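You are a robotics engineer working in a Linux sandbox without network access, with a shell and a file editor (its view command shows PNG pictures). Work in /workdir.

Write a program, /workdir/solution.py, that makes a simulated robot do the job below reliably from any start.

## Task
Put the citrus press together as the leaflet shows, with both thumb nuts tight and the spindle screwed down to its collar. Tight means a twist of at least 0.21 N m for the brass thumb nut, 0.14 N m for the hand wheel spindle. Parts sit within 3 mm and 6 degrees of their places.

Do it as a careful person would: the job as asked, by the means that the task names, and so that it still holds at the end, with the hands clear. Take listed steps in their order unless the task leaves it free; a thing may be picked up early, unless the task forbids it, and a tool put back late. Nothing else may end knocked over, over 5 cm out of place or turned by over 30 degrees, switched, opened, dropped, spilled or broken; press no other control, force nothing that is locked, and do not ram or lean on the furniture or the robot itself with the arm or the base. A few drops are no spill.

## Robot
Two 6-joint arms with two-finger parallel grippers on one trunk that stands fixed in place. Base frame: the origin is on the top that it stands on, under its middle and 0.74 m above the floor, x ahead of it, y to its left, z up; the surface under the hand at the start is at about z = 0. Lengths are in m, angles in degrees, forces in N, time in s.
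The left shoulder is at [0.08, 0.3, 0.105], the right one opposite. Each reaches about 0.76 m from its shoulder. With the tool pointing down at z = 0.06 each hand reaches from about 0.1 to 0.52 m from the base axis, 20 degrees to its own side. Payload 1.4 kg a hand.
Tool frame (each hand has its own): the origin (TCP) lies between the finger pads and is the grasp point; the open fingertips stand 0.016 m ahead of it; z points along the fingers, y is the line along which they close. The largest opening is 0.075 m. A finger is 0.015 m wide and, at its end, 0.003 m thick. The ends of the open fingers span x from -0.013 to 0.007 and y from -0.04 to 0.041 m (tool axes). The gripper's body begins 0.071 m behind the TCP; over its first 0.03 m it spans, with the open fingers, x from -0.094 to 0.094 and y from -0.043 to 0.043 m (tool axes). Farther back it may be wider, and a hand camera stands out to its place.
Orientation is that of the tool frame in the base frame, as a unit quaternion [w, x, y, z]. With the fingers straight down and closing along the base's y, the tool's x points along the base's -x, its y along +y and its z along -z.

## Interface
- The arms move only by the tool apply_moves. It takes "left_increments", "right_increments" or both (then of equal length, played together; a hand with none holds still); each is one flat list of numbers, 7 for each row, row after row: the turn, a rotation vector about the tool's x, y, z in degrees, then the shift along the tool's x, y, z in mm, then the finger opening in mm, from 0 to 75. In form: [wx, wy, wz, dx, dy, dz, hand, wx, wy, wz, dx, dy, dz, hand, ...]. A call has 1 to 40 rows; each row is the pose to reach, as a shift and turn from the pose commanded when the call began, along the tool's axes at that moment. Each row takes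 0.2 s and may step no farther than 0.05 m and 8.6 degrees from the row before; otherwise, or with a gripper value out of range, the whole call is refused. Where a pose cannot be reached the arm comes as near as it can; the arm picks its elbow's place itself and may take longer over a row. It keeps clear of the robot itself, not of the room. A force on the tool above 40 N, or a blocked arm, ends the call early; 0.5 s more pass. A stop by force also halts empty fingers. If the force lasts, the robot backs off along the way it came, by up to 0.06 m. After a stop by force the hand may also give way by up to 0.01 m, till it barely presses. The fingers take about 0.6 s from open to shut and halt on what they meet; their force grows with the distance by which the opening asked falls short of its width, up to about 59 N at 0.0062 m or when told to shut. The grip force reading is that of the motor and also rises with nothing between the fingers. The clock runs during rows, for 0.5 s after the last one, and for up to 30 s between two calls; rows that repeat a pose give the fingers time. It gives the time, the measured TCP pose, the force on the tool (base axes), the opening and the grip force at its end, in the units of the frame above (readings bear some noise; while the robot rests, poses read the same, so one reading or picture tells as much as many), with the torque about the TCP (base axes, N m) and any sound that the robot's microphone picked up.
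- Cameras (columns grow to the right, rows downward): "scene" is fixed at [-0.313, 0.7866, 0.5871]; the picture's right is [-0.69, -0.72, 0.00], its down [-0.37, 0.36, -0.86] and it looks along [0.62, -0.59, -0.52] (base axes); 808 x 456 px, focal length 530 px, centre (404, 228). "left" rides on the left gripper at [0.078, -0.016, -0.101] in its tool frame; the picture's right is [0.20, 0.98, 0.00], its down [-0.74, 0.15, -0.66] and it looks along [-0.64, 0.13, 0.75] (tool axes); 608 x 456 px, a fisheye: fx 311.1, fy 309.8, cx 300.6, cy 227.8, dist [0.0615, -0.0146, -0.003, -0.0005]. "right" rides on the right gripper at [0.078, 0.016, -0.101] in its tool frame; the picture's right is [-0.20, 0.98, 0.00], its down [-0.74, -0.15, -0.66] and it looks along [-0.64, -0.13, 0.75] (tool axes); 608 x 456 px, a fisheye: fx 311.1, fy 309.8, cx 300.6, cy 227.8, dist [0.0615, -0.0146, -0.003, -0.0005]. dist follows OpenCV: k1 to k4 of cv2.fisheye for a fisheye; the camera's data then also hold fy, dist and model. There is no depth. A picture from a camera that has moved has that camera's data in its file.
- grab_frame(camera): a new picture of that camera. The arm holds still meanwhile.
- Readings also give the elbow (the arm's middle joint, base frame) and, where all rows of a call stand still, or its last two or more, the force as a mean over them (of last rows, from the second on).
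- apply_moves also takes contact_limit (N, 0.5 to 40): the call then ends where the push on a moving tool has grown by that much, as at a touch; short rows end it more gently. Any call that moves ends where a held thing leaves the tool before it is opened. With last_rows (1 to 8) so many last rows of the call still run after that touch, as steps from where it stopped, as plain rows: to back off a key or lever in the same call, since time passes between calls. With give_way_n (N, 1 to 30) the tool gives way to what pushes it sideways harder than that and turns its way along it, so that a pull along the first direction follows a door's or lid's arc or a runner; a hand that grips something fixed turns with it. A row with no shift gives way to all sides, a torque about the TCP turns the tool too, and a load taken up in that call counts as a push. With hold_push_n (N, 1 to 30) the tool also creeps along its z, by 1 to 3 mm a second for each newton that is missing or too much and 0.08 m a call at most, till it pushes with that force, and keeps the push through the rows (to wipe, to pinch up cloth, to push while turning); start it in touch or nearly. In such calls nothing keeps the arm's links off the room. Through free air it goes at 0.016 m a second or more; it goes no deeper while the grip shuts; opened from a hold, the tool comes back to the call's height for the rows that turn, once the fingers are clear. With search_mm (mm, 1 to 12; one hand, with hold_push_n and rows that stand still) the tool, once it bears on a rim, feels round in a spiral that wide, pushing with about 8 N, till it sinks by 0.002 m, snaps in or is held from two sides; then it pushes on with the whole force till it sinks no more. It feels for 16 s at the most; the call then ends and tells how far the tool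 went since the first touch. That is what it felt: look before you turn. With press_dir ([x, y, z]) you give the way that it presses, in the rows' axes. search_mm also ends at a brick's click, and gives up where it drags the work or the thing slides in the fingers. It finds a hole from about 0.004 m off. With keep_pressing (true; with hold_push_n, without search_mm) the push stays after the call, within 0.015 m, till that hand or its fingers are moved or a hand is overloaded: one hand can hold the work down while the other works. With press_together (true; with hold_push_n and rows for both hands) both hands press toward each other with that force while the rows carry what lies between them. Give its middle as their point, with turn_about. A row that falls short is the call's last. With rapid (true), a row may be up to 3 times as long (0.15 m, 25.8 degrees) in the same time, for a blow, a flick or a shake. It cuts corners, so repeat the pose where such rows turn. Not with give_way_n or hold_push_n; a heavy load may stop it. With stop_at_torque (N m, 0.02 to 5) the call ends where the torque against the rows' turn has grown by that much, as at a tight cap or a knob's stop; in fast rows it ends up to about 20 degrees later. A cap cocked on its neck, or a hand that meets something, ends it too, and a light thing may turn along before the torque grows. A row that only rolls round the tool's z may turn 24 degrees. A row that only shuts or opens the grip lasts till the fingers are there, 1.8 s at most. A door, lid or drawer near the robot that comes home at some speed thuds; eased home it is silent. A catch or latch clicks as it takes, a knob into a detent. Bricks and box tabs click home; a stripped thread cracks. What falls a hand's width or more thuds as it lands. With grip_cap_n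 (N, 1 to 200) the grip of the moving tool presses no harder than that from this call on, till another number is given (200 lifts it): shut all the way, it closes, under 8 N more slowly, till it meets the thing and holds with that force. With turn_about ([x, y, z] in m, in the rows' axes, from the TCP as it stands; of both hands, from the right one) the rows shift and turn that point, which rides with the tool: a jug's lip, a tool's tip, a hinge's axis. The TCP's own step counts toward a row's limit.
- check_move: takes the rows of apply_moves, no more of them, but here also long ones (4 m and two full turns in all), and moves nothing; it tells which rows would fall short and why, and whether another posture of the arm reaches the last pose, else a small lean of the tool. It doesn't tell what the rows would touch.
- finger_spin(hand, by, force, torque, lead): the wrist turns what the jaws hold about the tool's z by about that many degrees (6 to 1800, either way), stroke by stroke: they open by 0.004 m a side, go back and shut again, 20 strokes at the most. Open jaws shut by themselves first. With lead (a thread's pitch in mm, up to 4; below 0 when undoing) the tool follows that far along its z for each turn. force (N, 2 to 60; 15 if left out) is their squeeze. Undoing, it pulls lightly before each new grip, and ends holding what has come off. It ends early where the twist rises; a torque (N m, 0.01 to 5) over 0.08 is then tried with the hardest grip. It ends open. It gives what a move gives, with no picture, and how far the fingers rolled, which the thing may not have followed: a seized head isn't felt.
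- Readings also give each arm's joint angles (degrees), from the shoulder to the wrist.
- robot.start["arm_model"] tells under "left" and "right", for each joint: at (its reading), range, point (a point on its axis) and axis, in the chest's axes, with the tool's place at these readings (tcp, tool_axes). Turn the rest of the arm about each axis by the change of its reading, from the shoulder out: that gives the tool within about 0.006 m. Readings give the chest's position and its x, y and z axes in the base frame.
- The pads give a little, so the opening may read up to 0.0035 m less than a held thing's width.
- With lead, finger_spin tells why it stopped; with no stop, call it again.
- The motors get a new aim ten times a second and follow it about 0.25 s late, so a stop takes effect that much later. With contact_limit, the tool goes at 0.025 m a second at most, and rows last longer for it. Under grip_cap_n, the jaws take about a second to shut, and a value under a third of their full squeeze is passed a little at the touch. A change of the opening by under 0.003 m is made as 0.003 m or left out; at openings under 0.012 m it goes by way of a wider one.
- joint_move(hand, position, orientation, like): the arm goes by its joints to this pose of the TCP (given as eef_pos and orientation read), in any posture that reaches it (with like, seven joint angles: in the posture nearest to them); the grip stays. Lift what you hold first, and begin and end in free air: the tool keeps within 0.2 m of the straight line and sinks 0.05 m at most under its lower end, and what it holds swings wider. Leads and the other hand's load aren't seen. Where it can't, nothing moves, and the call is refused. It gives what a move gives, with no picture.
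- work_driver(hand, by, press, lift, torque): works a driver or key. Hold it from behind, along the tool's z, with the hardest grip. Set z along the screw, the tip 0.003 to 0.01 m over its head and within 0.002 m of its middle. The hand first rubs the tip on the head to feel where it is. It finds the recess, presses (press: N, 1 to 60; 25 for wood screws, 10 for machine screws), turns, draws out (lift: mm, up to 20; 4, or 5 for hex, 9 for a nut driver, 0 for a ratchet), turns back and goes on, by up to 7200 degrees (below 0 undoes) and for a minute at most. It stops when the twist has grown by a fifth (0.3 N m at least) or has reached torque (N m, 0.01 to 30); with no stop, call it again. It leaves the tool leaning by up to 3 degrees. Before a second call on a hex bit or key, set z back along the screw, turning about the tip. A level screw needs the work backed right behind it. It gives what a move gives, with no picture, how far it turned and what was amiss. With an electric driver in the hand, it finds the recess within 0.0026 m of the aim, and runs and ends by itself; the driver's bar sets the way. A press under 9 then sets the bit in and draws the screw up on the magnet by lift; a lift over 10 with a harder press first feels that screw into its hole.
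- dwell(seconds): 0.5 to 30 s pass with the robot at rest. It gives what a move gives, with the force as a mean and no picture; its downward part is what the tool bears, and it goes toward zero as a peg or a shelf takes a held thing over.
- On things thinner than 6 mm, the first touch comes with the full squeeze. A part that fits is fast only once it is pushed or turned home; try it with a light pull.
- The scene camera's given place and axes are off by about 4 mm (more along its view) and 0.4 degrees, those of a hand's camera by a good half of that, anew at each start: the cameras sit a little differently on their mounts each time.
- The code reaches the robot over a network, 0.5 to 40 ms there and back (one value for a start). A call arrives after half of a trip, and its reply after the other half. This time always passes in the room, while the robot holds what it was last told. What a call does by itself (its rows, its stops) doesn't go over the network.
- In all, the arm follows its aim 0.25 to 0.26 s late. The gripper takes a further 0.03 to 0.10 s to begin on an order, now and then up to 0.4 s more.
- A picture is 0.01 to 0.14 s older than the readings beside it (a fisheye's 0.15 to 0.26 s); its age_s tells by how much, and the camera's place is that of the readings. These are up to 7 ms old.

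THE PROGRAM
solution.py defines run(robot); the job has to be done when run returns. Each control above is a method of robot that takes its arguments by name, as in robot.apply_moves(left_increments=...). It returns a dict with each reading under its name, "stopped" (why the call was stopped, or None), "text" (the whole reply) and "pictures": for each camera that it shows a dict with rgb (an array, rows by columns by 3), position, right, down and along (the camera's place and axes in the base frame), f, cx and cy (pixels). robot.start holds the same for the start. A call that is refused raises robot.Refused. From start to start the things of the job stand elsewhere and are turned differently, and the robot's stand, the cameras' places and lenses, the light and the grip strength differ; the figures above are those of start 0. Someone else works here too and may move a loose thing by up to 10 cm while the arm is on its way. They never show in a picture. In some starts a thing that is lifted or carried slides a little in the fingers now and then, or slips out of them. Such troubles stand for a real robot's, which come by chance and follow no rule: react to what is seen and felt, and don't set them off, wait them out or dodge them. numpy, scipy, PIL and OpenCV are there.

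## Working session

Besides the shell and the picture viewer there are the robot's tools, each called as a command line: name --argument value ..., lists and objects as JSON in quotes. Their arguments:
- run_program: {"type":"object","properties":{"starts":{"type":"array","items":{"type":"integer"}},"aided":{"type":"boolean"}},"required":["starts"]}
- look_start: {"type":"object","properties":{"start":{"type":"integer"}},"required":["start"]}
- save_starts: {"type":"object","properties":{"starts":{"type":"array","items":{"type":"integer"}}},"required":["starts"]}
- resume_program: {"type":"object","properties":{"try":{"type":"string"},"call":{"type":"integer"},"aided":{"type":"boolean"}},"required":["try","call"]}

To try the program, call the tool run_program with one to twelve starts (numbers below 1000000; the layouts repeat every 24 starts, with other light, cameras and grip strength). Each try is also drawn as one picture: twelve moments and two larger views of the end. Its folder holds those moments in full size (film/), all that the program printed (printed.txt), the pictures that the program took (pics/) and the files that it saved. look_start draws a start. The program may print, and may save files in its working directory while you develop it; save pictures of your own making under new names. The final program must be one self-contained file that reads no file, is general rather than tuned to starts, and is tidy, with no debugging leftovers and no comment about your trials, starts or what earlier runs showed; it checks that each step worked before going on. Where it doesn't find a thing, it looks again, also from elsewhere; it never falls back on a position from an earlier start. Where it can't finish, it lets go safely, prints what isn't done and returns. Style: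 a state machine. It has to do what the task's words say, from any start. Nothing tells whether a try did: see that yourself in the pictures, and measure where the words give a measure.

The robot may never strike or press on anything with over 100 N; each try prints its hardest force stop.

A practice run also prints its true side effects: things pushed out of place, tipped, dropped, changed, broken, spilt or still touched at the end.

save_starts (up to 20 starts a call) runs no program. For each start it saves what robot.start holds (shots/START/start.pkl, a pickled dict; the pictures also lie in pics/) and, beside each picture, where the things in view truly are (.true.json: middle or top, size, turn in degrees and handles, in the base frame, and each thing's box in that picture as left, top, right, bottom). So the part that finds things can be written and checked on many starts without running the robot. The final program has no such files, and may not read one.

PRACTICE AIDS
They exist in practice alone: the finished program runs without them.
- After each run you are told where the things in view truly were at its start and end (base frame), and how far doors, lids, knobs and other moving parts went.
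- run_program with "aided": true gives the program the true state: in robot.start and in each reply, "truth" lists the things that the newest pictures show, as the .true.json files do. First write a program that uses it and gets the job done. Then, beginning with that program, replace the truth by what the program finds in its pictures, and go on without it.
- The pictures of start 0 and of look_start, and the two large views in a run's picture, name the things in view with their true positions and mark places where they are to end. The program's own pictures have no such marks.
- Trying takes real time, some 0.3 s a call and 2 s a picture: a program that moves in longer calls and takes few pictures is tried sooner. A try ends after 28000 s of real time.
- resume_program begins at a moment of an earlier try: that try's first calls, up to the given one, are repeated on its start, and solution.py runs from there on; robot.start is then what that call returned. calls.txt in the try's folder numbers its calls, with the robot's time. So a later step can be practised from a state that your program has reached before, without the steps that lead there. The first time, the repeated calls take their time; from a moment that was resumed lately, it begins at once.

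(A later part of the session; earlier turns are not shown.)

```bash
cd /workdir; cat src/90_job.py
```

```text
# ---------------------------------------------------------------------------------------------
# The job
# ---------------------------------------------------------------------------------------------
GRIP_FORCE = 55
RUNNING_GRIP = 8  # N; with this grip the pads slip on a threaded part before it is tight
FELT_TWIST = 0.2  # N m; a smaller twist cannot be told from the joints' friction
ENTRY = 7.0  # a part is lined up this far above where it has to find its way in
SLIDE = (1.5, 9, 1.5, 4, 0.4, 4)  # the twist by which a part may slide between the pads
SETBACKS = 12  # so many things may go wrong in one step


@dataclass(eq=False)
class Errand:
    """One arm taking one part from its place to its seat or, if a spot is given, to that spot."""
    thing: Thing
    arm: Arm = None
    hold: Hold = None
    start: Place = None
    spot: Place = None
    target: np.ndarray = None  # the tool pose that the hand is going to, or working at
    turned: np.ndarray = field(default_factory=shift)  # the part's turn about its own z there
    span: float = 0.0  # how far the hand can swing it clockwise from there
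    grasped: np.ndarray = None  # the part's pose in the tool before it was lifted
    width: float = 0.0  # the opening with which it is held
    clear: float = 0.0  # the height to which it has to be lifted straight to be free
    watched: bool = False  # the other hand's camera looks on
    attempts: int = 0


class Job:
    """Each state is a method that returns the next state, or None at the end."""

    def __init__(self, robot):
        self.scene = Scene(robot.start)
        self.planner = Planner(self.scene)
        self.rig = Rig(robot, self.scene, self.planner)
        self.lookout = Lookout(self.scene, self.planner, self.rig)
        self.steps, self.errand, self.failed, self.setbacks = list(STEPS), None, None, 0
        self.board_dragged = False

    def run(self, state):
        while state and self.setbacks < 2 * SETBACKS:
            try:
                state = state()
            except Setback as setback:
                print(f'{state.__name__}: {setback}')
                self.failed, self.setbacks, state = state.__name__, self.setbacks + 1, self.recover
        print('Not done: ' + ', '.join(step.kind.name for step in self.steps) if self.steps else 'The press is put together.')

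    # --- getting to know the table ---

    def get_up(self):
        for arm in self.scene.arms:
            self.rig.rise(arm)
        return self.find_base

    def find_base(self):
        """Find the base, the leaflet and the wall, keeping within the room that is known to be free."""
        scene, lookout = self.scene, self.lookout
        leaflet, = scene.all(LEAFLET)
        for _ in range(6):
            known = len(lookout.views)
            lookout.near = None if leaflet.pose is None else carry(leaflet.pose, [(40, -150, 0)])[0]
            lookout.sweep(scene.arms[::-1] if known else scene.arms, 4 if leaflet.pose is None else 2)
            if scene.base.pose is not None:
                scene.calibrate(lookout.views[known:])
            elif not scene.detect_base(lookout.views):
                continue
            if scene.detect_wall(lookout.views):
                self.planner.floor, lookout.near = SLEEVE_TOPS, None
                lookout.study_base(scene.arms[::-1], 3)
                return self.find_parts
        raise Setback('the base or the leaflet is not to be seen')

    def find_parts(self):
        scene, lookout = self.scene, self.lookout
        for _ in range(4):
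            lookout.sweep(scene.arms, 3)
            overhead = Overhead(scene, lookout.views)
            scene.walls = scene.wall_behind(*scene.all(LEAFLET), overhead)
            lookout.recognise(overhead)
            if not lookout.missing():
                break
        return self.choose

    def search(self):
        """Look for the part that is needed next, from new places each time: on the table, and on its seat."""
        scene, lookout, kind = self.scene, self.lookout, self.steps[0].kind
        self.planner.floor = SLEEVE_TOPS
        arms = sorted(scene.arms, key=lambda arm: length(arm.tool()[:3, 3] - lookout.near))
        for attempt in range(6):
            lookout.sweep([arms[attempt % 2]], 3)
            lookout.recognise(Overhead(scene, lookout.views))
            missing = [thing for thing in lookout.missing() if thing.kind is kind]
            fallen = attempt and missing and missing[0].astray
            if fallen and self.inspect(missing[0], self.seat().world, 2, 0.42 - 0.02 * attempt):
                self.errand = Errand(missing[0])
                return self.check
            for thing in missing:
                thing.astray |= attempt > 1
            if not lookout.missing() or attempt and self.candidates():
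                return self.choose
        raise Setback(f'the {kind.name} is not to be found')

    def candidates(self):
        """The parts that could be used for the next step."""
        return [thing for thing in self.scene.known() if thing.kind is self.steps[0].kind and not thing.fitted]

    def lose(self, things):
        """Forget where these things are, and look for them again."""
        print(f'Looking again for the {things[0].name}.')
        self.lookout.begin(things[0].world()[:3, 3])
        self.errand, self.setbacks = None, self.setbacks + 1
        for thing in things:
            thing.pose = thing.holder = None
        return self.search

    def observe(self, arm, thing, *spreads, frame=None, least=None):
        """Take a picture to find a thing that may have shifted, and measure the rest. Returns as `refit`."""
        scene, view = self.scene, self.rig.look(arm)
        found = scene.refit(view, thing, spreads, frame, least)
        base = scene.measure(view, [other for other in scene.known() if other is not thing]).get(scene.base)
        if base and base.count > 80 and base.agreement < BASE.agreement:
            scene.refit(view, scene.base, [(0, 0, 4, 12, 12, 0), (0, 0, 12, 60, 60, 0)], least=0.42)
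        return found

    # --- taking a part ---

    def seat(self):
        step, base = self.steps[0], self.scene.base
        return Place(base.world() @ step.seat, step.narrows[0] + ENTRY - step.seat[Z, 3], base, step.thread is not None)

    def goal(self):
        return self.errand.spot or self.seat()

    def place_of(self, thing):
        """Where a thing is; one that is in the press comes out the way it went in."""
        world, seat = thing.world(), self.seat()
        return Place(world, max(seat.rise - (world - seat.world)[Z, 3], 10) if thing.holder else LIFT, thing.holder)

    def choose(self):
        """Plan the next errand."""
        self.errand, self.planner.floor = None, CRUISE
        if not self.steps or self.setbacks >= SETBACKS:
            return self.finish
        planner, seat, things = self.planner, self.seat(), self.candidates()
        things = [thing for thing in things if thing.holder] or things
        if not things:
            self.lookout.begin(seat.world[:3, 3])
            return self.search
        if seat.threaded and things[0].holder:
            self.errand = Errand(things[0])
            return self.take_up
        if plan := planner.fetch({thing: self.place_of(thing) for thing in things}, seat):
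            thing, arm, hold, spot = plan
            self.errand = Errand(thing, arm, hold, self.place_of(thing), spot)
            return self.reach
        planner.shunned, thing, (board,) = [], things[0], self.scene.all(BOARD)
        idle = board.pose is not None and not self.board_dragged and all(each.fitted for each in self.scene.all(SLEEVE))
        if thing.astray and not thing.holder and idle and (plan := planner.drag(thing)):
            self.errand = Errand(board, *plan[:2], self.place_of(board), plan[2])
            return self.reach
        thing.astray = True
        return self.lose([thing] + [other for other in self.scene.known() if other.kind.holds and not other.holder
                                    and 0 < length((other.pose - thing.world())[:3, 3]) < 150])

    def approach(self, hold, tools, ease, rise):
        """Take the hand to above the easiest of the tool poses to which there is a way. Returns its index."""
        errand, rig = self.errand, self.rig
        arm, thing = errand.arm, errand.thing
        rig.park(self.scene.other(arm))
        for index, lane in self.planner.accesses(arm, thing, hold, tools, ease, rise):
            errand.target, errand.turned = tools[index], thing.kind.turns()[index]
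            way = lane + [shift(z=rise) @ tools[index]]
            if rig.travel(arm, arm.solve(way[0]), None if arm.load else gape(hold.width)):
                rig.glide(arm, way[1:])
                if length((arm.tool() - way[-1])[:3, 3]) < 25:
                    return index
                rig.glide(arm, way[:-1])  # something holds the hand back
                break
        self.planner.shunned += [(arm, tool) for tool in tools[::1 + len(tools) // 8]]
        raise Setback(f'the {arm.name} hand finds no way there for the {thing.name}')

    def still_there(self, least=None):
        """Measure the part that is to be taken, as it may have been moved. Returns False if it is gone."""
        thing, world = self.errand.thing, self.errand.thing.world()
        leaning = world[Z, Z] < 0.99
        frame = shift(*carry(world, [thing.kind.patch])[0]) @ turn(Z, heading(world[:3, Z]))
        spread = np.array([0, 4 * leaning, 6 * (leaning or thing.kind.period > 0), 8, 8, 0])
        if leaning and thing.kind.tumbles:  # a gleam along its side is easily taken for an edge
            spread = 0.3 * spread
        return self.observe(self.errand.arm, thing, spread, frame=frame, least=least) is not False or thing.holder is not None

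    def reach(self):
        """Put the open fingers round the part, and see that it is still there."""
        errand, rig, planner = self.errand, self.rig, self.planner
        arm, thing, hold, rise = errand.arm, errand.thing, errand.hold, errand.start.rise
        (tools,), (ease,) = planner.options(arm, thing, thing.world(), rise, [hold])
        self.approach(hold, tools, ease, rise)
        for _ in range(3):
            if not self.still_there():
                self.withdraw(arm, thing)
                return self.lose([thing])
            tool = thing.world() @ errand.turned @ hold.tool
            if planner.clearance(arm, arm.solve(shift(z=[0, rise]) @ tool), gape(hold.width), ignore=[thing]).min() < -1.5:
                raise Setback(f'there is no room for the hand at the {thing.name}')
            rig.settle(arm, shift(z=rise) @ tool, [(0, 0, 0)], 2.5)
            opening = planner.widest(arm, tool, rise, thing, hold.width)
            rig.glide(arm, [tool], 8, grip=opening if abs(opening - arm.grip) > 3 else None)
            if self.still_there(0.2):  # less of it shows between the fingers
                target = thing.world() @ errand.turned @ hold.tool
                if length((target - tool)[:3, 3]) < 3.5 and rig.settle(arm, target, [(0, 0, 10)], 1.4, 0.7) < 3.5:
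                    return self.grasp
            rig.glide(arm, [shift(z=rise) @ tool], 10)
        raise Setback(f'the fingers do not get round the {thing.name}')

    def grasp(self):
        errand, rig, scene = self.errand, self.rig, self.scene
        arm, thing, hold = errand.arm, errand.thing, errand.hold
        rig.shut(arm, GRIP_FORCE)
        dbg('  gripped', thing.name, round(arm.opening, 1), 'of', hold.width)
        if not max(hold.width - 5, 1) < arm.opening < hold.width + 3:
            raise Setback(f'the fingers have not closed on the {thing.name} as they should')
        tool, world = arm.tool(), thing.world()
        aside = carry(inverse(tool) @ world @ errand.turned, [hold.tool[:3, 3]])[0, Y]
        scene.put(thing, tool @ shift(y=-aside) @ inverse(tool) @ world, arm, [1.5, 2, 1.5, 1, 0.4, 1], tool @ shift(z=9))
        scene.loosen(thing, [0, 0, 3 * bool(thing.kind.period), 0, 0, 0])
        arm.load, errand.grasped, errand.width = thing, thing.pose, arm.opening
        errand.start.world, errand.clear = world, world[Z, 3] + errand.start.rise
        if thing.kind is BOARD:  # it is slid along the table
            self.board_dragged = True
            return self.set_down
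        rig.glide(arm, [shift(z=rise) @ tool for rise in (errand.start.rise / 3, errand.start.rise)], 8)
        return self.deliver

    def holding(self):
        return self.errand.arm.opening > max(self.errand.width - 6, 1)

    def see_load(self):
        """See that the part is still in the hand, and measure it there, as it may have slid."""
        arm, thing = self.errand.arm, self.errand.thing
        if not self.holding():
            raise Setback(f'the {thing.name} is not in the hand')
        found = self.observe(arm, thing, SLIDE, (3, 25, 3, 8, 0.4, 8), frame=arm.tool() @ shift(z=9), least=0.24)
        dbg('  in hand', found, twist_of(thing.pose @ inverse(self.errand.grasped)).round(1))
        if found is False and not self.errand.spot:
            raise Setback(f'the {thing.name} does not show where it should in the hand')

    # --- setting it down ---

    def present_hold(self):
        """How the part is held; on the table, one that has sagged in the fingers comes to lie as it was taken."""
        errand = self.errand
        return Hold(inverse(errand.grasped if errand.spot else errand.thing.pose), errand.hold.width, 0)

    def tool_for(self, height):
        """The tool pose that has the part so high above its goal."""
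        return shift(z=height) @ self.goal().world @ self.errand.turned @ self.present_hold().tool

    def height(self):
        """How far the part is above its seat."""
        return (self.errand.thing.world() - self.seat().world)[Z, 3]

    def key_points(self):
        """The points of the part, in its own axes, that must be in line."""
        return [(POST, 0, 0), (-POST, 0, 0)] if self.errand.thing.kind.period else [(0, 0, 0)]

    def deliver(self):
        """Take the part to above its goal."""
        self.see_load()
        errand, goal, hold = self.errand, self.goal(), self.present_hold()
        errand.clear = 0
        (tools,), (ease,) = self.planner.placings(errand.arm, errand.thing, goal, [hold])
        index = self.approach(hold, tools, ease, goal.rise)
        errand.clear = goal.world[Z, 3] + goal.rise
        if goal.threaded:
            errand.span = self.planner.swings(errand.arm, errand.thing, goal.world, goal.rise, [hold])[1][0, index]
        return self.set_down if errand.spot else self.line_up

    def set_down(self):
        if not self.holding():
            raise Setback(f'the {self.errand.thing.name} is not in the hand')
        self.rig.glide(self.errand.arm, [self.tool_for(0)], 6, push=0)
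        return self.release

    def watch(self, points):
        """Have the free hand's camera look at some points, across the line of sight of the working one's."""
< truncated lines 288-383 >
... further
            return self.lose([thing])
        return self.choose if errand.spot else self.check

    def withdraw(self, arm, thing):
        """Take the open hand straight up off a part, and on to where it has room."""
        if arm.opening < gape(self.errand.hold.width) - 4:
            raise Setback(f'the {arm.name} hand has not let go of the {thing.name}')
        tool, planner = arm.tool(), self.planner
        top = load_balls(thing, thing.world())[:, Z].max()
        lifted = shift(z=np.arange(6, max(top + 28 - tool[Z, 3], 19), 6)) @ tool
        for _ in range(2):
            gaps = planner.clearance(arm, arm.solve(lifted), arm.opening, ignore=[thing])
            for pose in lifted[np.minimum.accumulate(gaps) > np.clip(gaps[0] - 2, -10, 0)][::-1]:
                lane = planner.lane(arm, pose, arm.opening, alone=False)
                if lane is not None:
                    self.rig.glide(arm, [pose] + lane, 12)
                    return
            self.rig.park(self.scene.other(arm))
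        back = tool @ shift(z=np.arange(-8, -41, -8))
        self.rig.glide(arm, back[np.minimum.accumulate(arm.leeway(arm.solve(back))) > 0][-1:], 10)

    # --- threads ---

    def swing(self, start, end, lift=0.0, pace=8.0, **manner):
        """Swing the hand round the thread, between two angles clockwise of where its strokes begin.

        Returns whether the twist ended the swing.
        """
        errand, pitch = self.errand, self.steps[0].thread.pitch
        arm, shares = errand.arm, easing(int(abs(end - start) / pace + 0.99) or 1)
        heights = self.height() - pitch * shares * max(end - start, 0) / 360
        heights = np.maximum(heights, 0) + lift * np.minimum(1, 5 * np.minimum(shares, 1 - shares))
        poses = shift(z=heights) @ self.seat().world @ errand.turned @ turn(Z, -start - shares * (end - start))
        cut = self.rig.lead(arm, poses @ (self.present_hold() if arm.load else errand.hold).tool, **manner) or ''
        if cut and 'the torque grew' not in cut and 'left the tool' not in cut:
            raise Setback(f'the {arm.name} arm was stopped ({cut})')
        return 'the torque grew' in cut

    def swung(self):
        """How far clockwise of the strokes' beginning the hand is."""
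        errand = self.errand
        return -twist_of(errand.arm.tool() @ inverse(self.seat().world @ errand.turned @ errand.hold.tool))[Z]

    def stroke_start(self):
        errand = self.errand
        return shift(z=max(self.height(), 0)) @ self.seat().world @ errand.turned @ errand.hold.tool

    def swing_back(self):
        """Open the fingers, and take them back round the part to where a stroke begins."""
        errand, opening = self.errand, gape(self.errand.hold.width + SWING_ROOM)
        for _ in range(3):
            if self.swung() > 6 or errand.arm.opening < opening - 4:
                self.swing(self.swung(), 0, lift=2 * (self.swung() > 6), grip=opening)
        if all(self.rig.settle(errand.arm, self.stroke_start(), [(0, 0, 9)], 2, 1.2) > 4.5 for _ in range(2)):
            raise Setback(f'the fingers do not come to rest round the {errand.thing.name}')

    def start_thread(self):
        """Push the part onto its thread and give it a first turn."""
        errand = self.errand
        for _ in range(4):
            height = self.height()
            self.rig.glide(errand.arm, [self.tool_for(height - 1)], 3, push=3)
            dbg('  push', round(self.height(), 2))
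            if self.height() > height - 1.5:
                break
        self.swing(0, errand.span, pace=5, push=3)
        dbg('  started', errand.span, round(self.height(), 2))
        return self.release

    def take_up(self):
        """Put the hand that can swing farthest round a part that sits on its thread."""
        errand, seat = self.errand, self.seat()
        plan = self.planner.best_swing(errand.thing, seat)
        if not plan:
            self.planner.shunned = []
            raise Setback(f'no hand can turn the {errand.thing.name}')
        errand.arm, errand.hold, tools, spans = plan
        index = self.approach(errand.hold, tools, spans - spans.max() + 20, min(self.height() + 20, seat.rise))
        errand.span = spans[index]
        dbg('  swing', errand.arm.name, 'tilt %.0f' % angle_between(errand.hold.tool[:3, 2], -np.eye(3)[2]), errand.span)
        self.see_thread()
        self.rig.glide(errand.arm, [self.stroke_start()], 6, grip=gape(errand.hold.width + SWING_ROOM))
        self.swing_back()
        return self.screw

    def see_thread(self):
        """Measure how far down its thread the part is."""
        thing = self.errand.thing
        self.scene.put(thing, shift(z=self.height()) @ self.seat().world, self.scene.base, [0.3, 0.3, 0, 0.3, 0.3, 0.2])
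        if self.observe(self.errand.arm, thing, (1, 1, 0, 0, 0, 6)) is False:
            raise Setback(f'the {thing.name} does not show on its thread')

    def screw(self):
        """Run the part down stroke by stroke, and see that it sinks."""
        errand, pitch = self.errand, self.steps[0].thread.pitch
        arm, thing, advance = errand.arm, errand.thing, pitch * errand.span / 360
        pushes, stalls, misses = 0 if errand.attempts else 2, 0, 0
        while stalls < 4:
            height = self.height()
            needed = max(int((height + 0.3) / advance) + 1, 3 if errand.attempts or stalls else 1)
            for stroke in range(min(needed, 5)):
                push = 1.5 * (1 + stalls) * (stroke < pushes)
                self.swing(0, errand.span, push=push, grip=0, grip_cap_n=RUNNING_GRIP + 3 * push)
                dbg('  stroke %.1f' % self.height(), 'open %.1f' % arm.opening, 'swung %.0f' % self.swung(), 'Tz %.2f' % self.twist())
                if arm.opening > errand.hold.width - 6:
                    thing.pose = shift(z=-np.clip(pitch * self.swung() / 360, 0, max(self.height(), 0))) @ thing.pose
                elif (misses := misses + 1) > 2:
                    raise Setback(f'the fingers do not hold the {thing.name}')
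                self.swing_back()
            self.see_thread()
            dbg('  height %.2f' % self.height(), 'of %.2f' % (height - min(needed, 5) * advance), tr(thing.name))
            stalled = height - self.height() < 0.4 * min(needed, 5) * advance
            if self.height() < 2.5 and (needed <= 5 or stalled):
                return self.tighten
            pushes, stalls = (5, stalls + 1) if stalled else (0, 0)
        raise Setback(f'the {thing.name} does not go down its thread')

    def twist(self):
        """The torque (N m) about the thread that the hand reads."""
        arm = self.errand.arm
        return (arm.torque + np.cross((arm.tool() - self.seat().world)[:3, 3] / 1000, arm.force))[Z]

    def tighten(self):
        """Turn the part slowly with a firm grip, till its twist is felt in two strokes running."""
        errand, thread = self.errand, self.steps[0].thread
        span, manner, firm = min(errand.span, 45), dict(pace=2, push=0, relax=False), []
        self.swing(0, span, **manner)
        friction = self.twist()
        self.swing_back()
        while len(firm) < 2 or firm[-1] != firm[-2] and len(firm) < 6:
            self.rig.shut(errand.arm, thread.grip)
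            if errand.arm.opening < errand.hold.width - 6:
                raise Setback(f'the fingers have lost the {errand.thing.name}')
            stopped = self.swing(0, span, stop_at_torque=4 * thread.twist, **manner)
            firm.append(stopped or self.twist() - friction > max(thread.twist, FELT_TWIST))
            dbg('  tighten', stopped, 'swung %.0f' % self.swung(), 'Tz %.2f - %.2f' % (self.twist(), friction), 'grip', self.rig.robot.last[errand.arm.name + '_gripper_force'])
            self.swing_back()
            dbg('   ', tr(errand.thing.name) if self.rig.look(errand.arm) else '')
        errand.attempts += 1
        # A part that has stayed down through several rounds of strokes is as tight as the firm grip makes it.
        if not all(firm[-2:]) and errand.attempts < 4:
            return self.screw
        errand.thing.tight = True
        self.withdraw(errand.arm, errand.thing)
        return self.check

    # --- checking and putting right ---

    def inspect(self, thing, world, needed=1, least=None):
        """Look from several sides for a part at about that pose in the press. Returns whether it shows so often."""
        before, sightings = (thing.pose, thing.holder), 0
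        self.scene.put(thing, world, self.scene.base, np.full(6, 0.2))
        for arm in self.lookout.circle(thing, (8, 45)):
            sightings += bool(self.observe(arm, thing, self.seat_spread(0.2 if sightings else 1), least=least))
            if sightings == 2:
                break
        if sightings < needed:
            thing.pose, thing.holder = before
        return sightings >= needed

    def seat_spread(self, share=1.0):
        """How far off its seat a part may have come to rest."""
        step = self.steps[0]
        return share * np.array([2, 4, 1, 2, 2, 8] if step.kind.period else [2, 2, 0, 4, 4, 12 if step.thread else 6])

    def sits(self):
        """Whether the part is on its seat or, if it is yet to be tightened, on its thread."""
        thing, step = self.errand.thing, self.steps[0]
        points = carry(inverse(step.seat) @ thing.pose, self.key_points())
        rise, aside = points[:, Z].max(), length(points.mean(0)[:2])
        dbg('  sits rise %.1f aside %.1f' % (rise, aside), 'tilt %.1f' % angle_between(thing.pose[:3, Z], np.eye(3)[Z]), tr(thing.name, 0.03))
        highest = 2.5 if not step.thread else 3 if thing.tight else step.narrows[0] - step.seat[Z, 3]
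        return -6 < rise < highest and aside < (2.3 + 0.4 * thing.misfits if step.loose and not step.roomy else 5.5)

    def centred(self, arms):
        """Whether a part that lies flat on its seat is near the middle. It is measured afresh, so as to be unbiased."""
        scene, thing = self.scene, self.errand.thing
        middle = thing.kind.shape.middle
        scene.put(thing, self.seat().world, scene.base, [0.3, 0.3, 0, 2.5, 2.5, 0.3])
        for count, arm in enumerate(chain(arms, self.lookout.circle(thing, (35, 70))), 1):
            scene.measure(self.rig.look(arm), sorted(scene.known(), key=lambda other: other is thing))
            dbg('  centre', carry(thing.world(), [middle])[0] - scene.base.world()[:3, 3], np.sqrt(np.diag(scene.doubt(thing, middle, scene.base))), tr(thing.name), tr('base'))
            if count >= len(arms) and np.trace(scene.doubt(thing, middle, scene.base)[:2, :2]) < 0.5:
                break
        return length(carry(thing.pose, [middle])[0, :2]) < 2 + 0.3 * thing.misfits

    def check(self):
        """See that the part sits as it should; if it does not, the step is done again."""
        errand, scene, step = self.errand, self.scene, self.steps[0]
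        thing, world = errand.thing, errand.thing.world()
        arms = [errand.arm, scene.other(errand.arm)][:1 + errand.watched] if errand.arm else []
        found = False
        for arm in arms[::-1]:
            found = self.observe(arm, thing, self.seat_spread(0.2 if found else 1)) or found
        if arms and not (found and self.sits()) and not self.inspect(thing, world):
            thing.astray, thing.tight = True, False
            return self.lose([thing])
        if not self.sits() or step.roomy and not self.centred(arms):
            thing.tight, thing.misfits = False, thing.misfits + 1
            raise Setback(f'the {thing.name} does not sit as it should')
        if thing.tight or not step.thread:
            thing.fitted, self.planner.shunned, self.setbacks = True, [], 0
            self.steps.pop(0)
        return self.choose

    def recover(self):
        """After a setback: get the hand free, and see what has become of the part."""
        errand, rig = self.errand, self.rig
        if not self.scene.wall_found:
            return self.find_base if self.setbacks < SETBACKS else None
        if not errand or not errand.arm:
            return self.choose
        arm, thing = errand.arm, errand.thing
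        errand.watched = False
        rig.park(self.scene.other(arm))
        if arm.load and self.holding():
            return self.retreat
        if self.failed != 'check':
            self.shun()
        if arm.load:
            self.scene.put(thing, thing.world(), None, np.zeros(6))
            arm.load, thing.astray = None, True
        rig.open(arm, max(arm.opening, gape(errand.hold.width)))
        if self.failed not in ('check', 'recover') and length((arm.tool() - thing.world())[:3, 3]) < thing.kind.shape.size + 60:
            self.withdraw(arm, thing)
        self.errand = None
        if self.setbacks > 2:
            rig.park(arm)
        return self.lose([thing]) if thing.astray and not thing.holder else self.choose

    def shun(self):
        if self.errand.target is not None:
            self.planner.shunned.append((self.errand.arm, self.errand.target))

    def retreat(self):
        """With the part still in the hand: let it go where it is safe, or else lift it clear for a new attempt."""
        errand = self.errand
        arm, lift = errand.arm, errand.clear - errand.thing.world()[Z, 3]
        errand.attempts += 1
        if errand.attempts > 1 or self.failed == 'grasp':
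            self.shun()
        if errand.thing.kind is BOARD:
            errand.spot = Place(errand.thing.world())
            return self.release
        if self.failed == 'grasp':
            errand.spot, errand.turned = errand.start, shift()
            return self.set_down
        if self.failed in ('start_thread', 'release') or self.failed == 'retreat' and lift > ENTRY + 3:
            return self.release
        if self.failed == 'lower':  # it was not where it was thought to be
            self.scene.loosen(errand.thing, SLIDE, arm.tool() @ shift(z=9))
            errand.thing.agreement = 1.0
        if lift > 0 and self.failed != 'retreat':
            self.rig.glide(arm, [shift(z=lift) @ arm.tool()], 8)
        again = errand.attempts < (2 if self.failed == 'deliver' else 3) and self.setbacks < SETBACKS
        return self.deliver if again and not errand.spot else self.set_aside

    def set_aside(self):
        """Pick a spot on the table for a part that the hand cannot fit as it holds it."""
        errand = self.errand
        hold = Hold(inverse(errand.grasped), errand.hold.width, 0)
        for spot in [*self.planner.spots(errand.thing), errand.start]:
            (tools,), (ease,) = self.planner.placings(errand.arm, errand.thing, spot, [hold])
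            if spot is errand.start or any(self.planner.accesses(errand.arm, errand.thing, hold, tools, ease - 20, spot.rise)):
                errand.spot = spot
                return self.deliver

    def finish(self):
        for arm in self.scene.arms:
            self.rig.park(arm)


def run(robot):
    job = Job(robot)
    job.run(job.get_up)
```

```bash
cd /workdir; sed -n 285,386p src/90_job.py; diff -r src_v14 src; ./build.sh; grep -n "dbg\|robot.last\|truth\|open(" solution.py | head -20
```

```text
    def watch(self, points):
        """Have the free hand's camera look at some points, across the line of sight of the working one's."""
        errand, planner, seat = self.errand, self.planner, self.seat()
        arm, watcher = errand.arm, self.scene.other(errand.arm)
        above, swung = self.tool_for(seat.rise), seat.world @ turn(Z, -np.linspace(0, errand.span, 4)) @ inverse(seat.world)
        tools = [self.tool_for(0), self.tool_for(seat.rise / 2), shift(z=25) @ above, *(swung[1:] @ above)[:3 * seat.threaded]]
        arm.ahead = [q for q in arm.solve(np.array(tools)) if arm.leeway(q) > 0]
        sight, q = np.mean(points, 0) - (arm.tool() @ arm.mount)[:3, 3], None
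        for distances in ((130, 230), (230, 400)):
            if q is None:
                q = planner.viewpoint(watcher, points, distances, [sight], (5, 55), [errand.thing, self.scene.base])
        arm.ahead = []
        return q is not None and self.rig.travel(watcher, q, OPEN)

    def see_from_both_sides(self):
        """Measure the part in the hand, also with the other hand's camera if that looks on."""
        errand = self.errand
        self.see_load()
        if errand.watched:
            self.observe(self.scene.other(errand.arm), errand.thing, (0.5, 3, 0.5, 2, 0.3, 2), frame=errand.arm.tool() @ shift(z=9))

    def line_up(self):
        """Bring the part right over its way in, as seen by both hands' cameras."""
        errand, rig = self.errand, self.rig
        arm, thing, rise, play = errand.arm, errand.thing, self.seat().rise, self.steps[0].play
        if play < 2.5 and not errand.watched:
            errand.watched = self.watch(np.vstack([carry(thing.world(), self.key_points()) + [0, 0, z] for z in (-12, 0, 12)]))
        tolerance = max(0.7, 0.35 * play)
        for rounds in range(3):
            self.see_from_both_sides()
            points = carry(thing.pose, self.key_points())
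            miss = length((carry(arm.tool(), points) - carry(self.tool_for(rise), points)) * [1, 1, 0.3]).max()
            dbg('  miss', round(miss, 2), 'sd', np.sqrt(np.diag(self.scene.doubt(thing, (0, 0, 0), self.scene.base))).round(2))
            rig.settle(arm, self.tool_for(rise), points, tolerance)
            if miss < tolerance + 0.8 + 0.5 * rounds:
                break
        return self.lower

    def sink(self, height, slack=2.0):
        """Lower the part to a height above its seat, jiggling it under a light push if it catches.

        Once it has been jiggled, it may stay above that height by the slack.
        """
        errand, rig = self.errand, self.rig
        arm, thing = errand.arm, errand.thing
        for radius in (0, 1.2, 2.2, 3.2):
            if radius:
                share = np.linspace(0, 1, 21)[1:]
                around, size = 5 * np.pi * share, radius * np.minimum(1, 3 * np.minimum(share, 1 - share))
                centre = shift(*thing.world()[:3, 3])
                swing = turn(Z, 0.6 * size * np.sin(around * 0.6) * bool(thing.kind.period))
                sway = shift(size * np.cos(around), size * np.sin(around)) @ centre @ swing @ inverse(centre)
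                rig.glide(arm, sway @ self.tool_for(self.height()), 3, push=2 + radius / 2)
            if not radius or self.height() > height + 2:
                rig.glide(arm, [self.tool_for(height)], 3 if self.height() - height < 30 else 8, push=min(radius, 1))
            dbg('  sink', height, 'radius', radius, '->', round(self.height(), 2), (thing.world() - self.goal().world)[:2, 3])
            if not self.holding():
                raise Setback(f'the {thing.name} is not in the hand')
            if self.height() < height + (max(slack, 2) if radius else 2):
                return
        raise Setback(f'the {thing.name} does not go down')

    def lower(self):
        """Lower the part through each of its narrows, and then onto its seat or its thread."""
        errand, step = self.errand, self.steps[0]
        entered = np.array(step.narrows) - step.seat[Z, 3] - 5
        for height in entered[entered > 4]:
            self.sink(height)
        if step.thread:
            return self.start_thread
        if not step.loose:
            self.sink(0, min(entered[-1], 10))
            return self.release
        self.sink(4)
        if step.roomy or not errand.watched:
            self.see_from_both_sides()
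        hover, upright = (1.4, 0.5) if step.roomy else (2, 0.4)  # the less it falls, the less it skids
        self.rig.settle(errand.arm, self.tool_for(hover), carry(errand.thing.pose, [(0, 0, 0)]), 0.6, upright)
        dbg('  hover', (errand.thing.world() - self.goal().world)[:3, 3])
        if self.height() > 3.5:
            self.sink(0, 4)
        return self.release

    def release(self):
        errand, rig, scene = self.errand, self.rig, self.scene
        arm, thing, goal, step = errand.arm, errand.thing, self.goal(), self.steps[0]
        free = (1, 1, 0) if step.loose else (0, 0, goal.threaded)
        world = shift(*(thing.world() - goal.world)[:3, 3] * free) @ goal.world @ errand.turned
        rig.open(arm, gape(errand.hold.width), hanging=step.loose and not errand.spot and self.height() > 0.4)
        arm.load = None
        if goal.holder:
            skid = 2.5 if step.roomy else 0.7
            scene.put(thing, world, goal.holder, [0.7, 0.7, 0.2 * bool(thing.kind.period), skid, skid, 0.7])
            scene.loosen(scene.base, [0, 0, 0.05, 0.15, 0.15, 0])
        else:
            scene.put(thing, world, None, [0.02, 0.02, 2, 2, 2, 0.5])
        self.withdraw(arm, thing)
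        if errand.spot and thing.astray and world[Z, Z] < 0.9:  # it may roll, or tip further
            return self.lose([thing])
        return self.choose if errand.spot else self.check

diff -r src_v14/00_head.py src/00_head.py
14a15
> from itertools import chain
diff -r src_v14/20_parts.py src/20_parts.py
150c150
<     aside: float = 2.3  # how far off its seat a loose part may be seen to lie
---
>     roomy: bool = False  # its seat leaves it room to lie farther off the middle than it may
163c163
<          Step(DOME, shift(z=130), (168,), 4, aside=1.7),
---
>          Step(DOME, shift(z=130), (168,), 2.4, roomy=True),
diff -r src_v14/70_rig.py src/70_rig.py
166,168c166,170
<     def open(self, arm, opening):
<         """Take the strain off the arm, then open the fingers."""
<         if self.play(arm, [arm.read + arm.leads.mean(0)] * 4, [arm.grip, arm.grip, opening, opening]):
---
>     def open(self, arm, opening, hanging=False):
>         """Take the strain off the arm, all but the weight of a load that hangs in the fingers; then open them."""
>         idle = arm.read + arm.leads.mean(0)
>         aims = [arm.read + arm.bias(arm.q) if hanging else idle] * 3 + [idle]
>         if self.play(arm, aims, [arm.grip, arm.grip, opening, opening]):
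diff -r src_v14/90_job.py src/90_job.py
299a300,306
>     def see_from_both_sides(self):
>         """Measure the part in the hand, also with the other hand's camera if that looks on."""
>         errand = self.errand
>         self.see_load()
>         if errand.watched:
>             self.observe(self.scene.other(errand.arm), errand.thing, (0.5, 3, 0.5, 2, 0.3, 2), frame=errand.arm.tool() @ shift(z=9))
> 
302c309
<         errand, rig, scene = self.errand, self.rig, self.scene
---
>         errand, rig = self.errand, self.rig
308,310c315
<             self.see_load()
<             if errand.watched:
<                 self.observe(scene.other(arm), thing, (0.5, 3, 0.5, 2, 0.3, 2), frame=arm.tool() @ shift(z=9))
---
>             self.see_from_both_sides()
313c318
<             dbg('  miss', round(miss, 2), 'sd', np.sqrt(np.diag(scene.doubt(thing, (0, 0, 0), scene.base))).round(2))
---
>             dbg('  miss', round(miss, 2), 'sd', np.sqrt(np.diag(self.scene.doubt(thing, (0, 0, 0), self.scene.base))).round(2))
355,357c360,363
<         if not errand.watched:
<             self.see_load()
<         self.rig.settle(errand.arm, self.tool_for(2), carry(errand.thing.pose, [(0, 0, 0)]), 0.6)
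---
>         if step.roomy or not errand.watched:
>             self.see_from_both_sides()
>         hover, upright = (1.4, 0.5) if step.roomy else (2, 0.4)  # the less it falls, the less it skids
>         self.rig.settle(errand.arm, self.tool_for(hover), carry(errand.thing.pose, [(0, 0, 0)]), 0.6, upright)
365,366c371,372
<         arm, thing, goal = errand.arm, errand.thing, self.goal()
<         free = (1, 1, 0) if self.steps[0].loose else (0, 0, goal.threaded)
---
>         arm, thing, goal, step = errand.arm, errand.thing, self.goal(), self.steps[0]
>         free = (1, 1, 0) if step.loose else (0, 0, goal.threaded)
368c374
<         rig.open(arm, gape(errand.hold.width))
---
>         rig.open(arm, gape(errand.hold.width), hanging=step.loose and not errand.spot and self.height() > 0.4)
371c377,378
<             scene.put(thing, world, goal.holder, [0.7, 0.7, 0.2 * bool(thing.kind.period), 0.7, 0.7, 0.7])
---
>             skid = 2.5 if step.roomy else 0.7
>             scene.put(thing, world, goal.holder, [0.7, 0.7, 0.2 * bool(thing.kind.period), skid, skid, 0.7])
549c556,568
<         return -6 < rise < highest and aside < (step.aside + 0.4 * thing.misfits if step.loose else 5.5)
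---
>         return -6 < rise < highest and aside < (2.3 + 0.4 * thing.misfits if step.loose and not step.roomy else 5.5)
> 
>     def centred(self, arms):
>         """Whether a part that lies flat on its seat is near the middle. It is measured afresh, so as to be unbiased."""
>         scene, thing = self.scene, self.errand.thing
>         middle = thing.kind.shape.middle
>         scene.put(thing, self.seat().world, scene.base, [0.3, 0.3, 0, 2.5, 2.5, 0.3])
>         for count, arm in enumerate(chain(arms, self.lookout.circle(thing, (35, 70))), 1):
>             scene.measure(self.rig.look(arm), sorted(scene.known(), key=lambda other: other is thing))
>             dbg('  centre', carry(thing.world(), [middle])[0] - scene.base.world()[:3, 3], np.sqrt(np.diag(scene.doubt(thing, middle, scene.base))), tr(thing.name), tr('base'))
>             if count >= len(arms) and np.trace(scene.doubt(thing, middle, scene.base)[:2, :2]) < 0.5:
>                 break
>         return length(carry(thing.pose, [middle])[0, :2]) < 2 + 0.3 * thing.misfits
555c574
<         arms = scene.arms if errand.watched else [errand.arm] if errand.arm else []
---
>         arms = [errand.arm, scene.other(errand.arm)][:1 + errand.watched] if errand.arm else []
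557c576
<         for arm in sorted(arms, key=lambda arm: arm is errand.arm):
---
>         for arm in arms[::-1]:
562c581
<         if not self.sits():
---
>         if not self.sits() or step.roomy and not self.centred(arms):
Only in src_v14: solution_final.py.txt
2553 solution.py
1801:    def open(self, arm, opening, hanging=False):
2278:        rig.open(arm, gape(errand.hold.width), hanging=step.loose and not errand.spot and self.height() > 0.4)
2501:        rig.open(arm, max(arm.opening, gape(errand.hold.width)))
```

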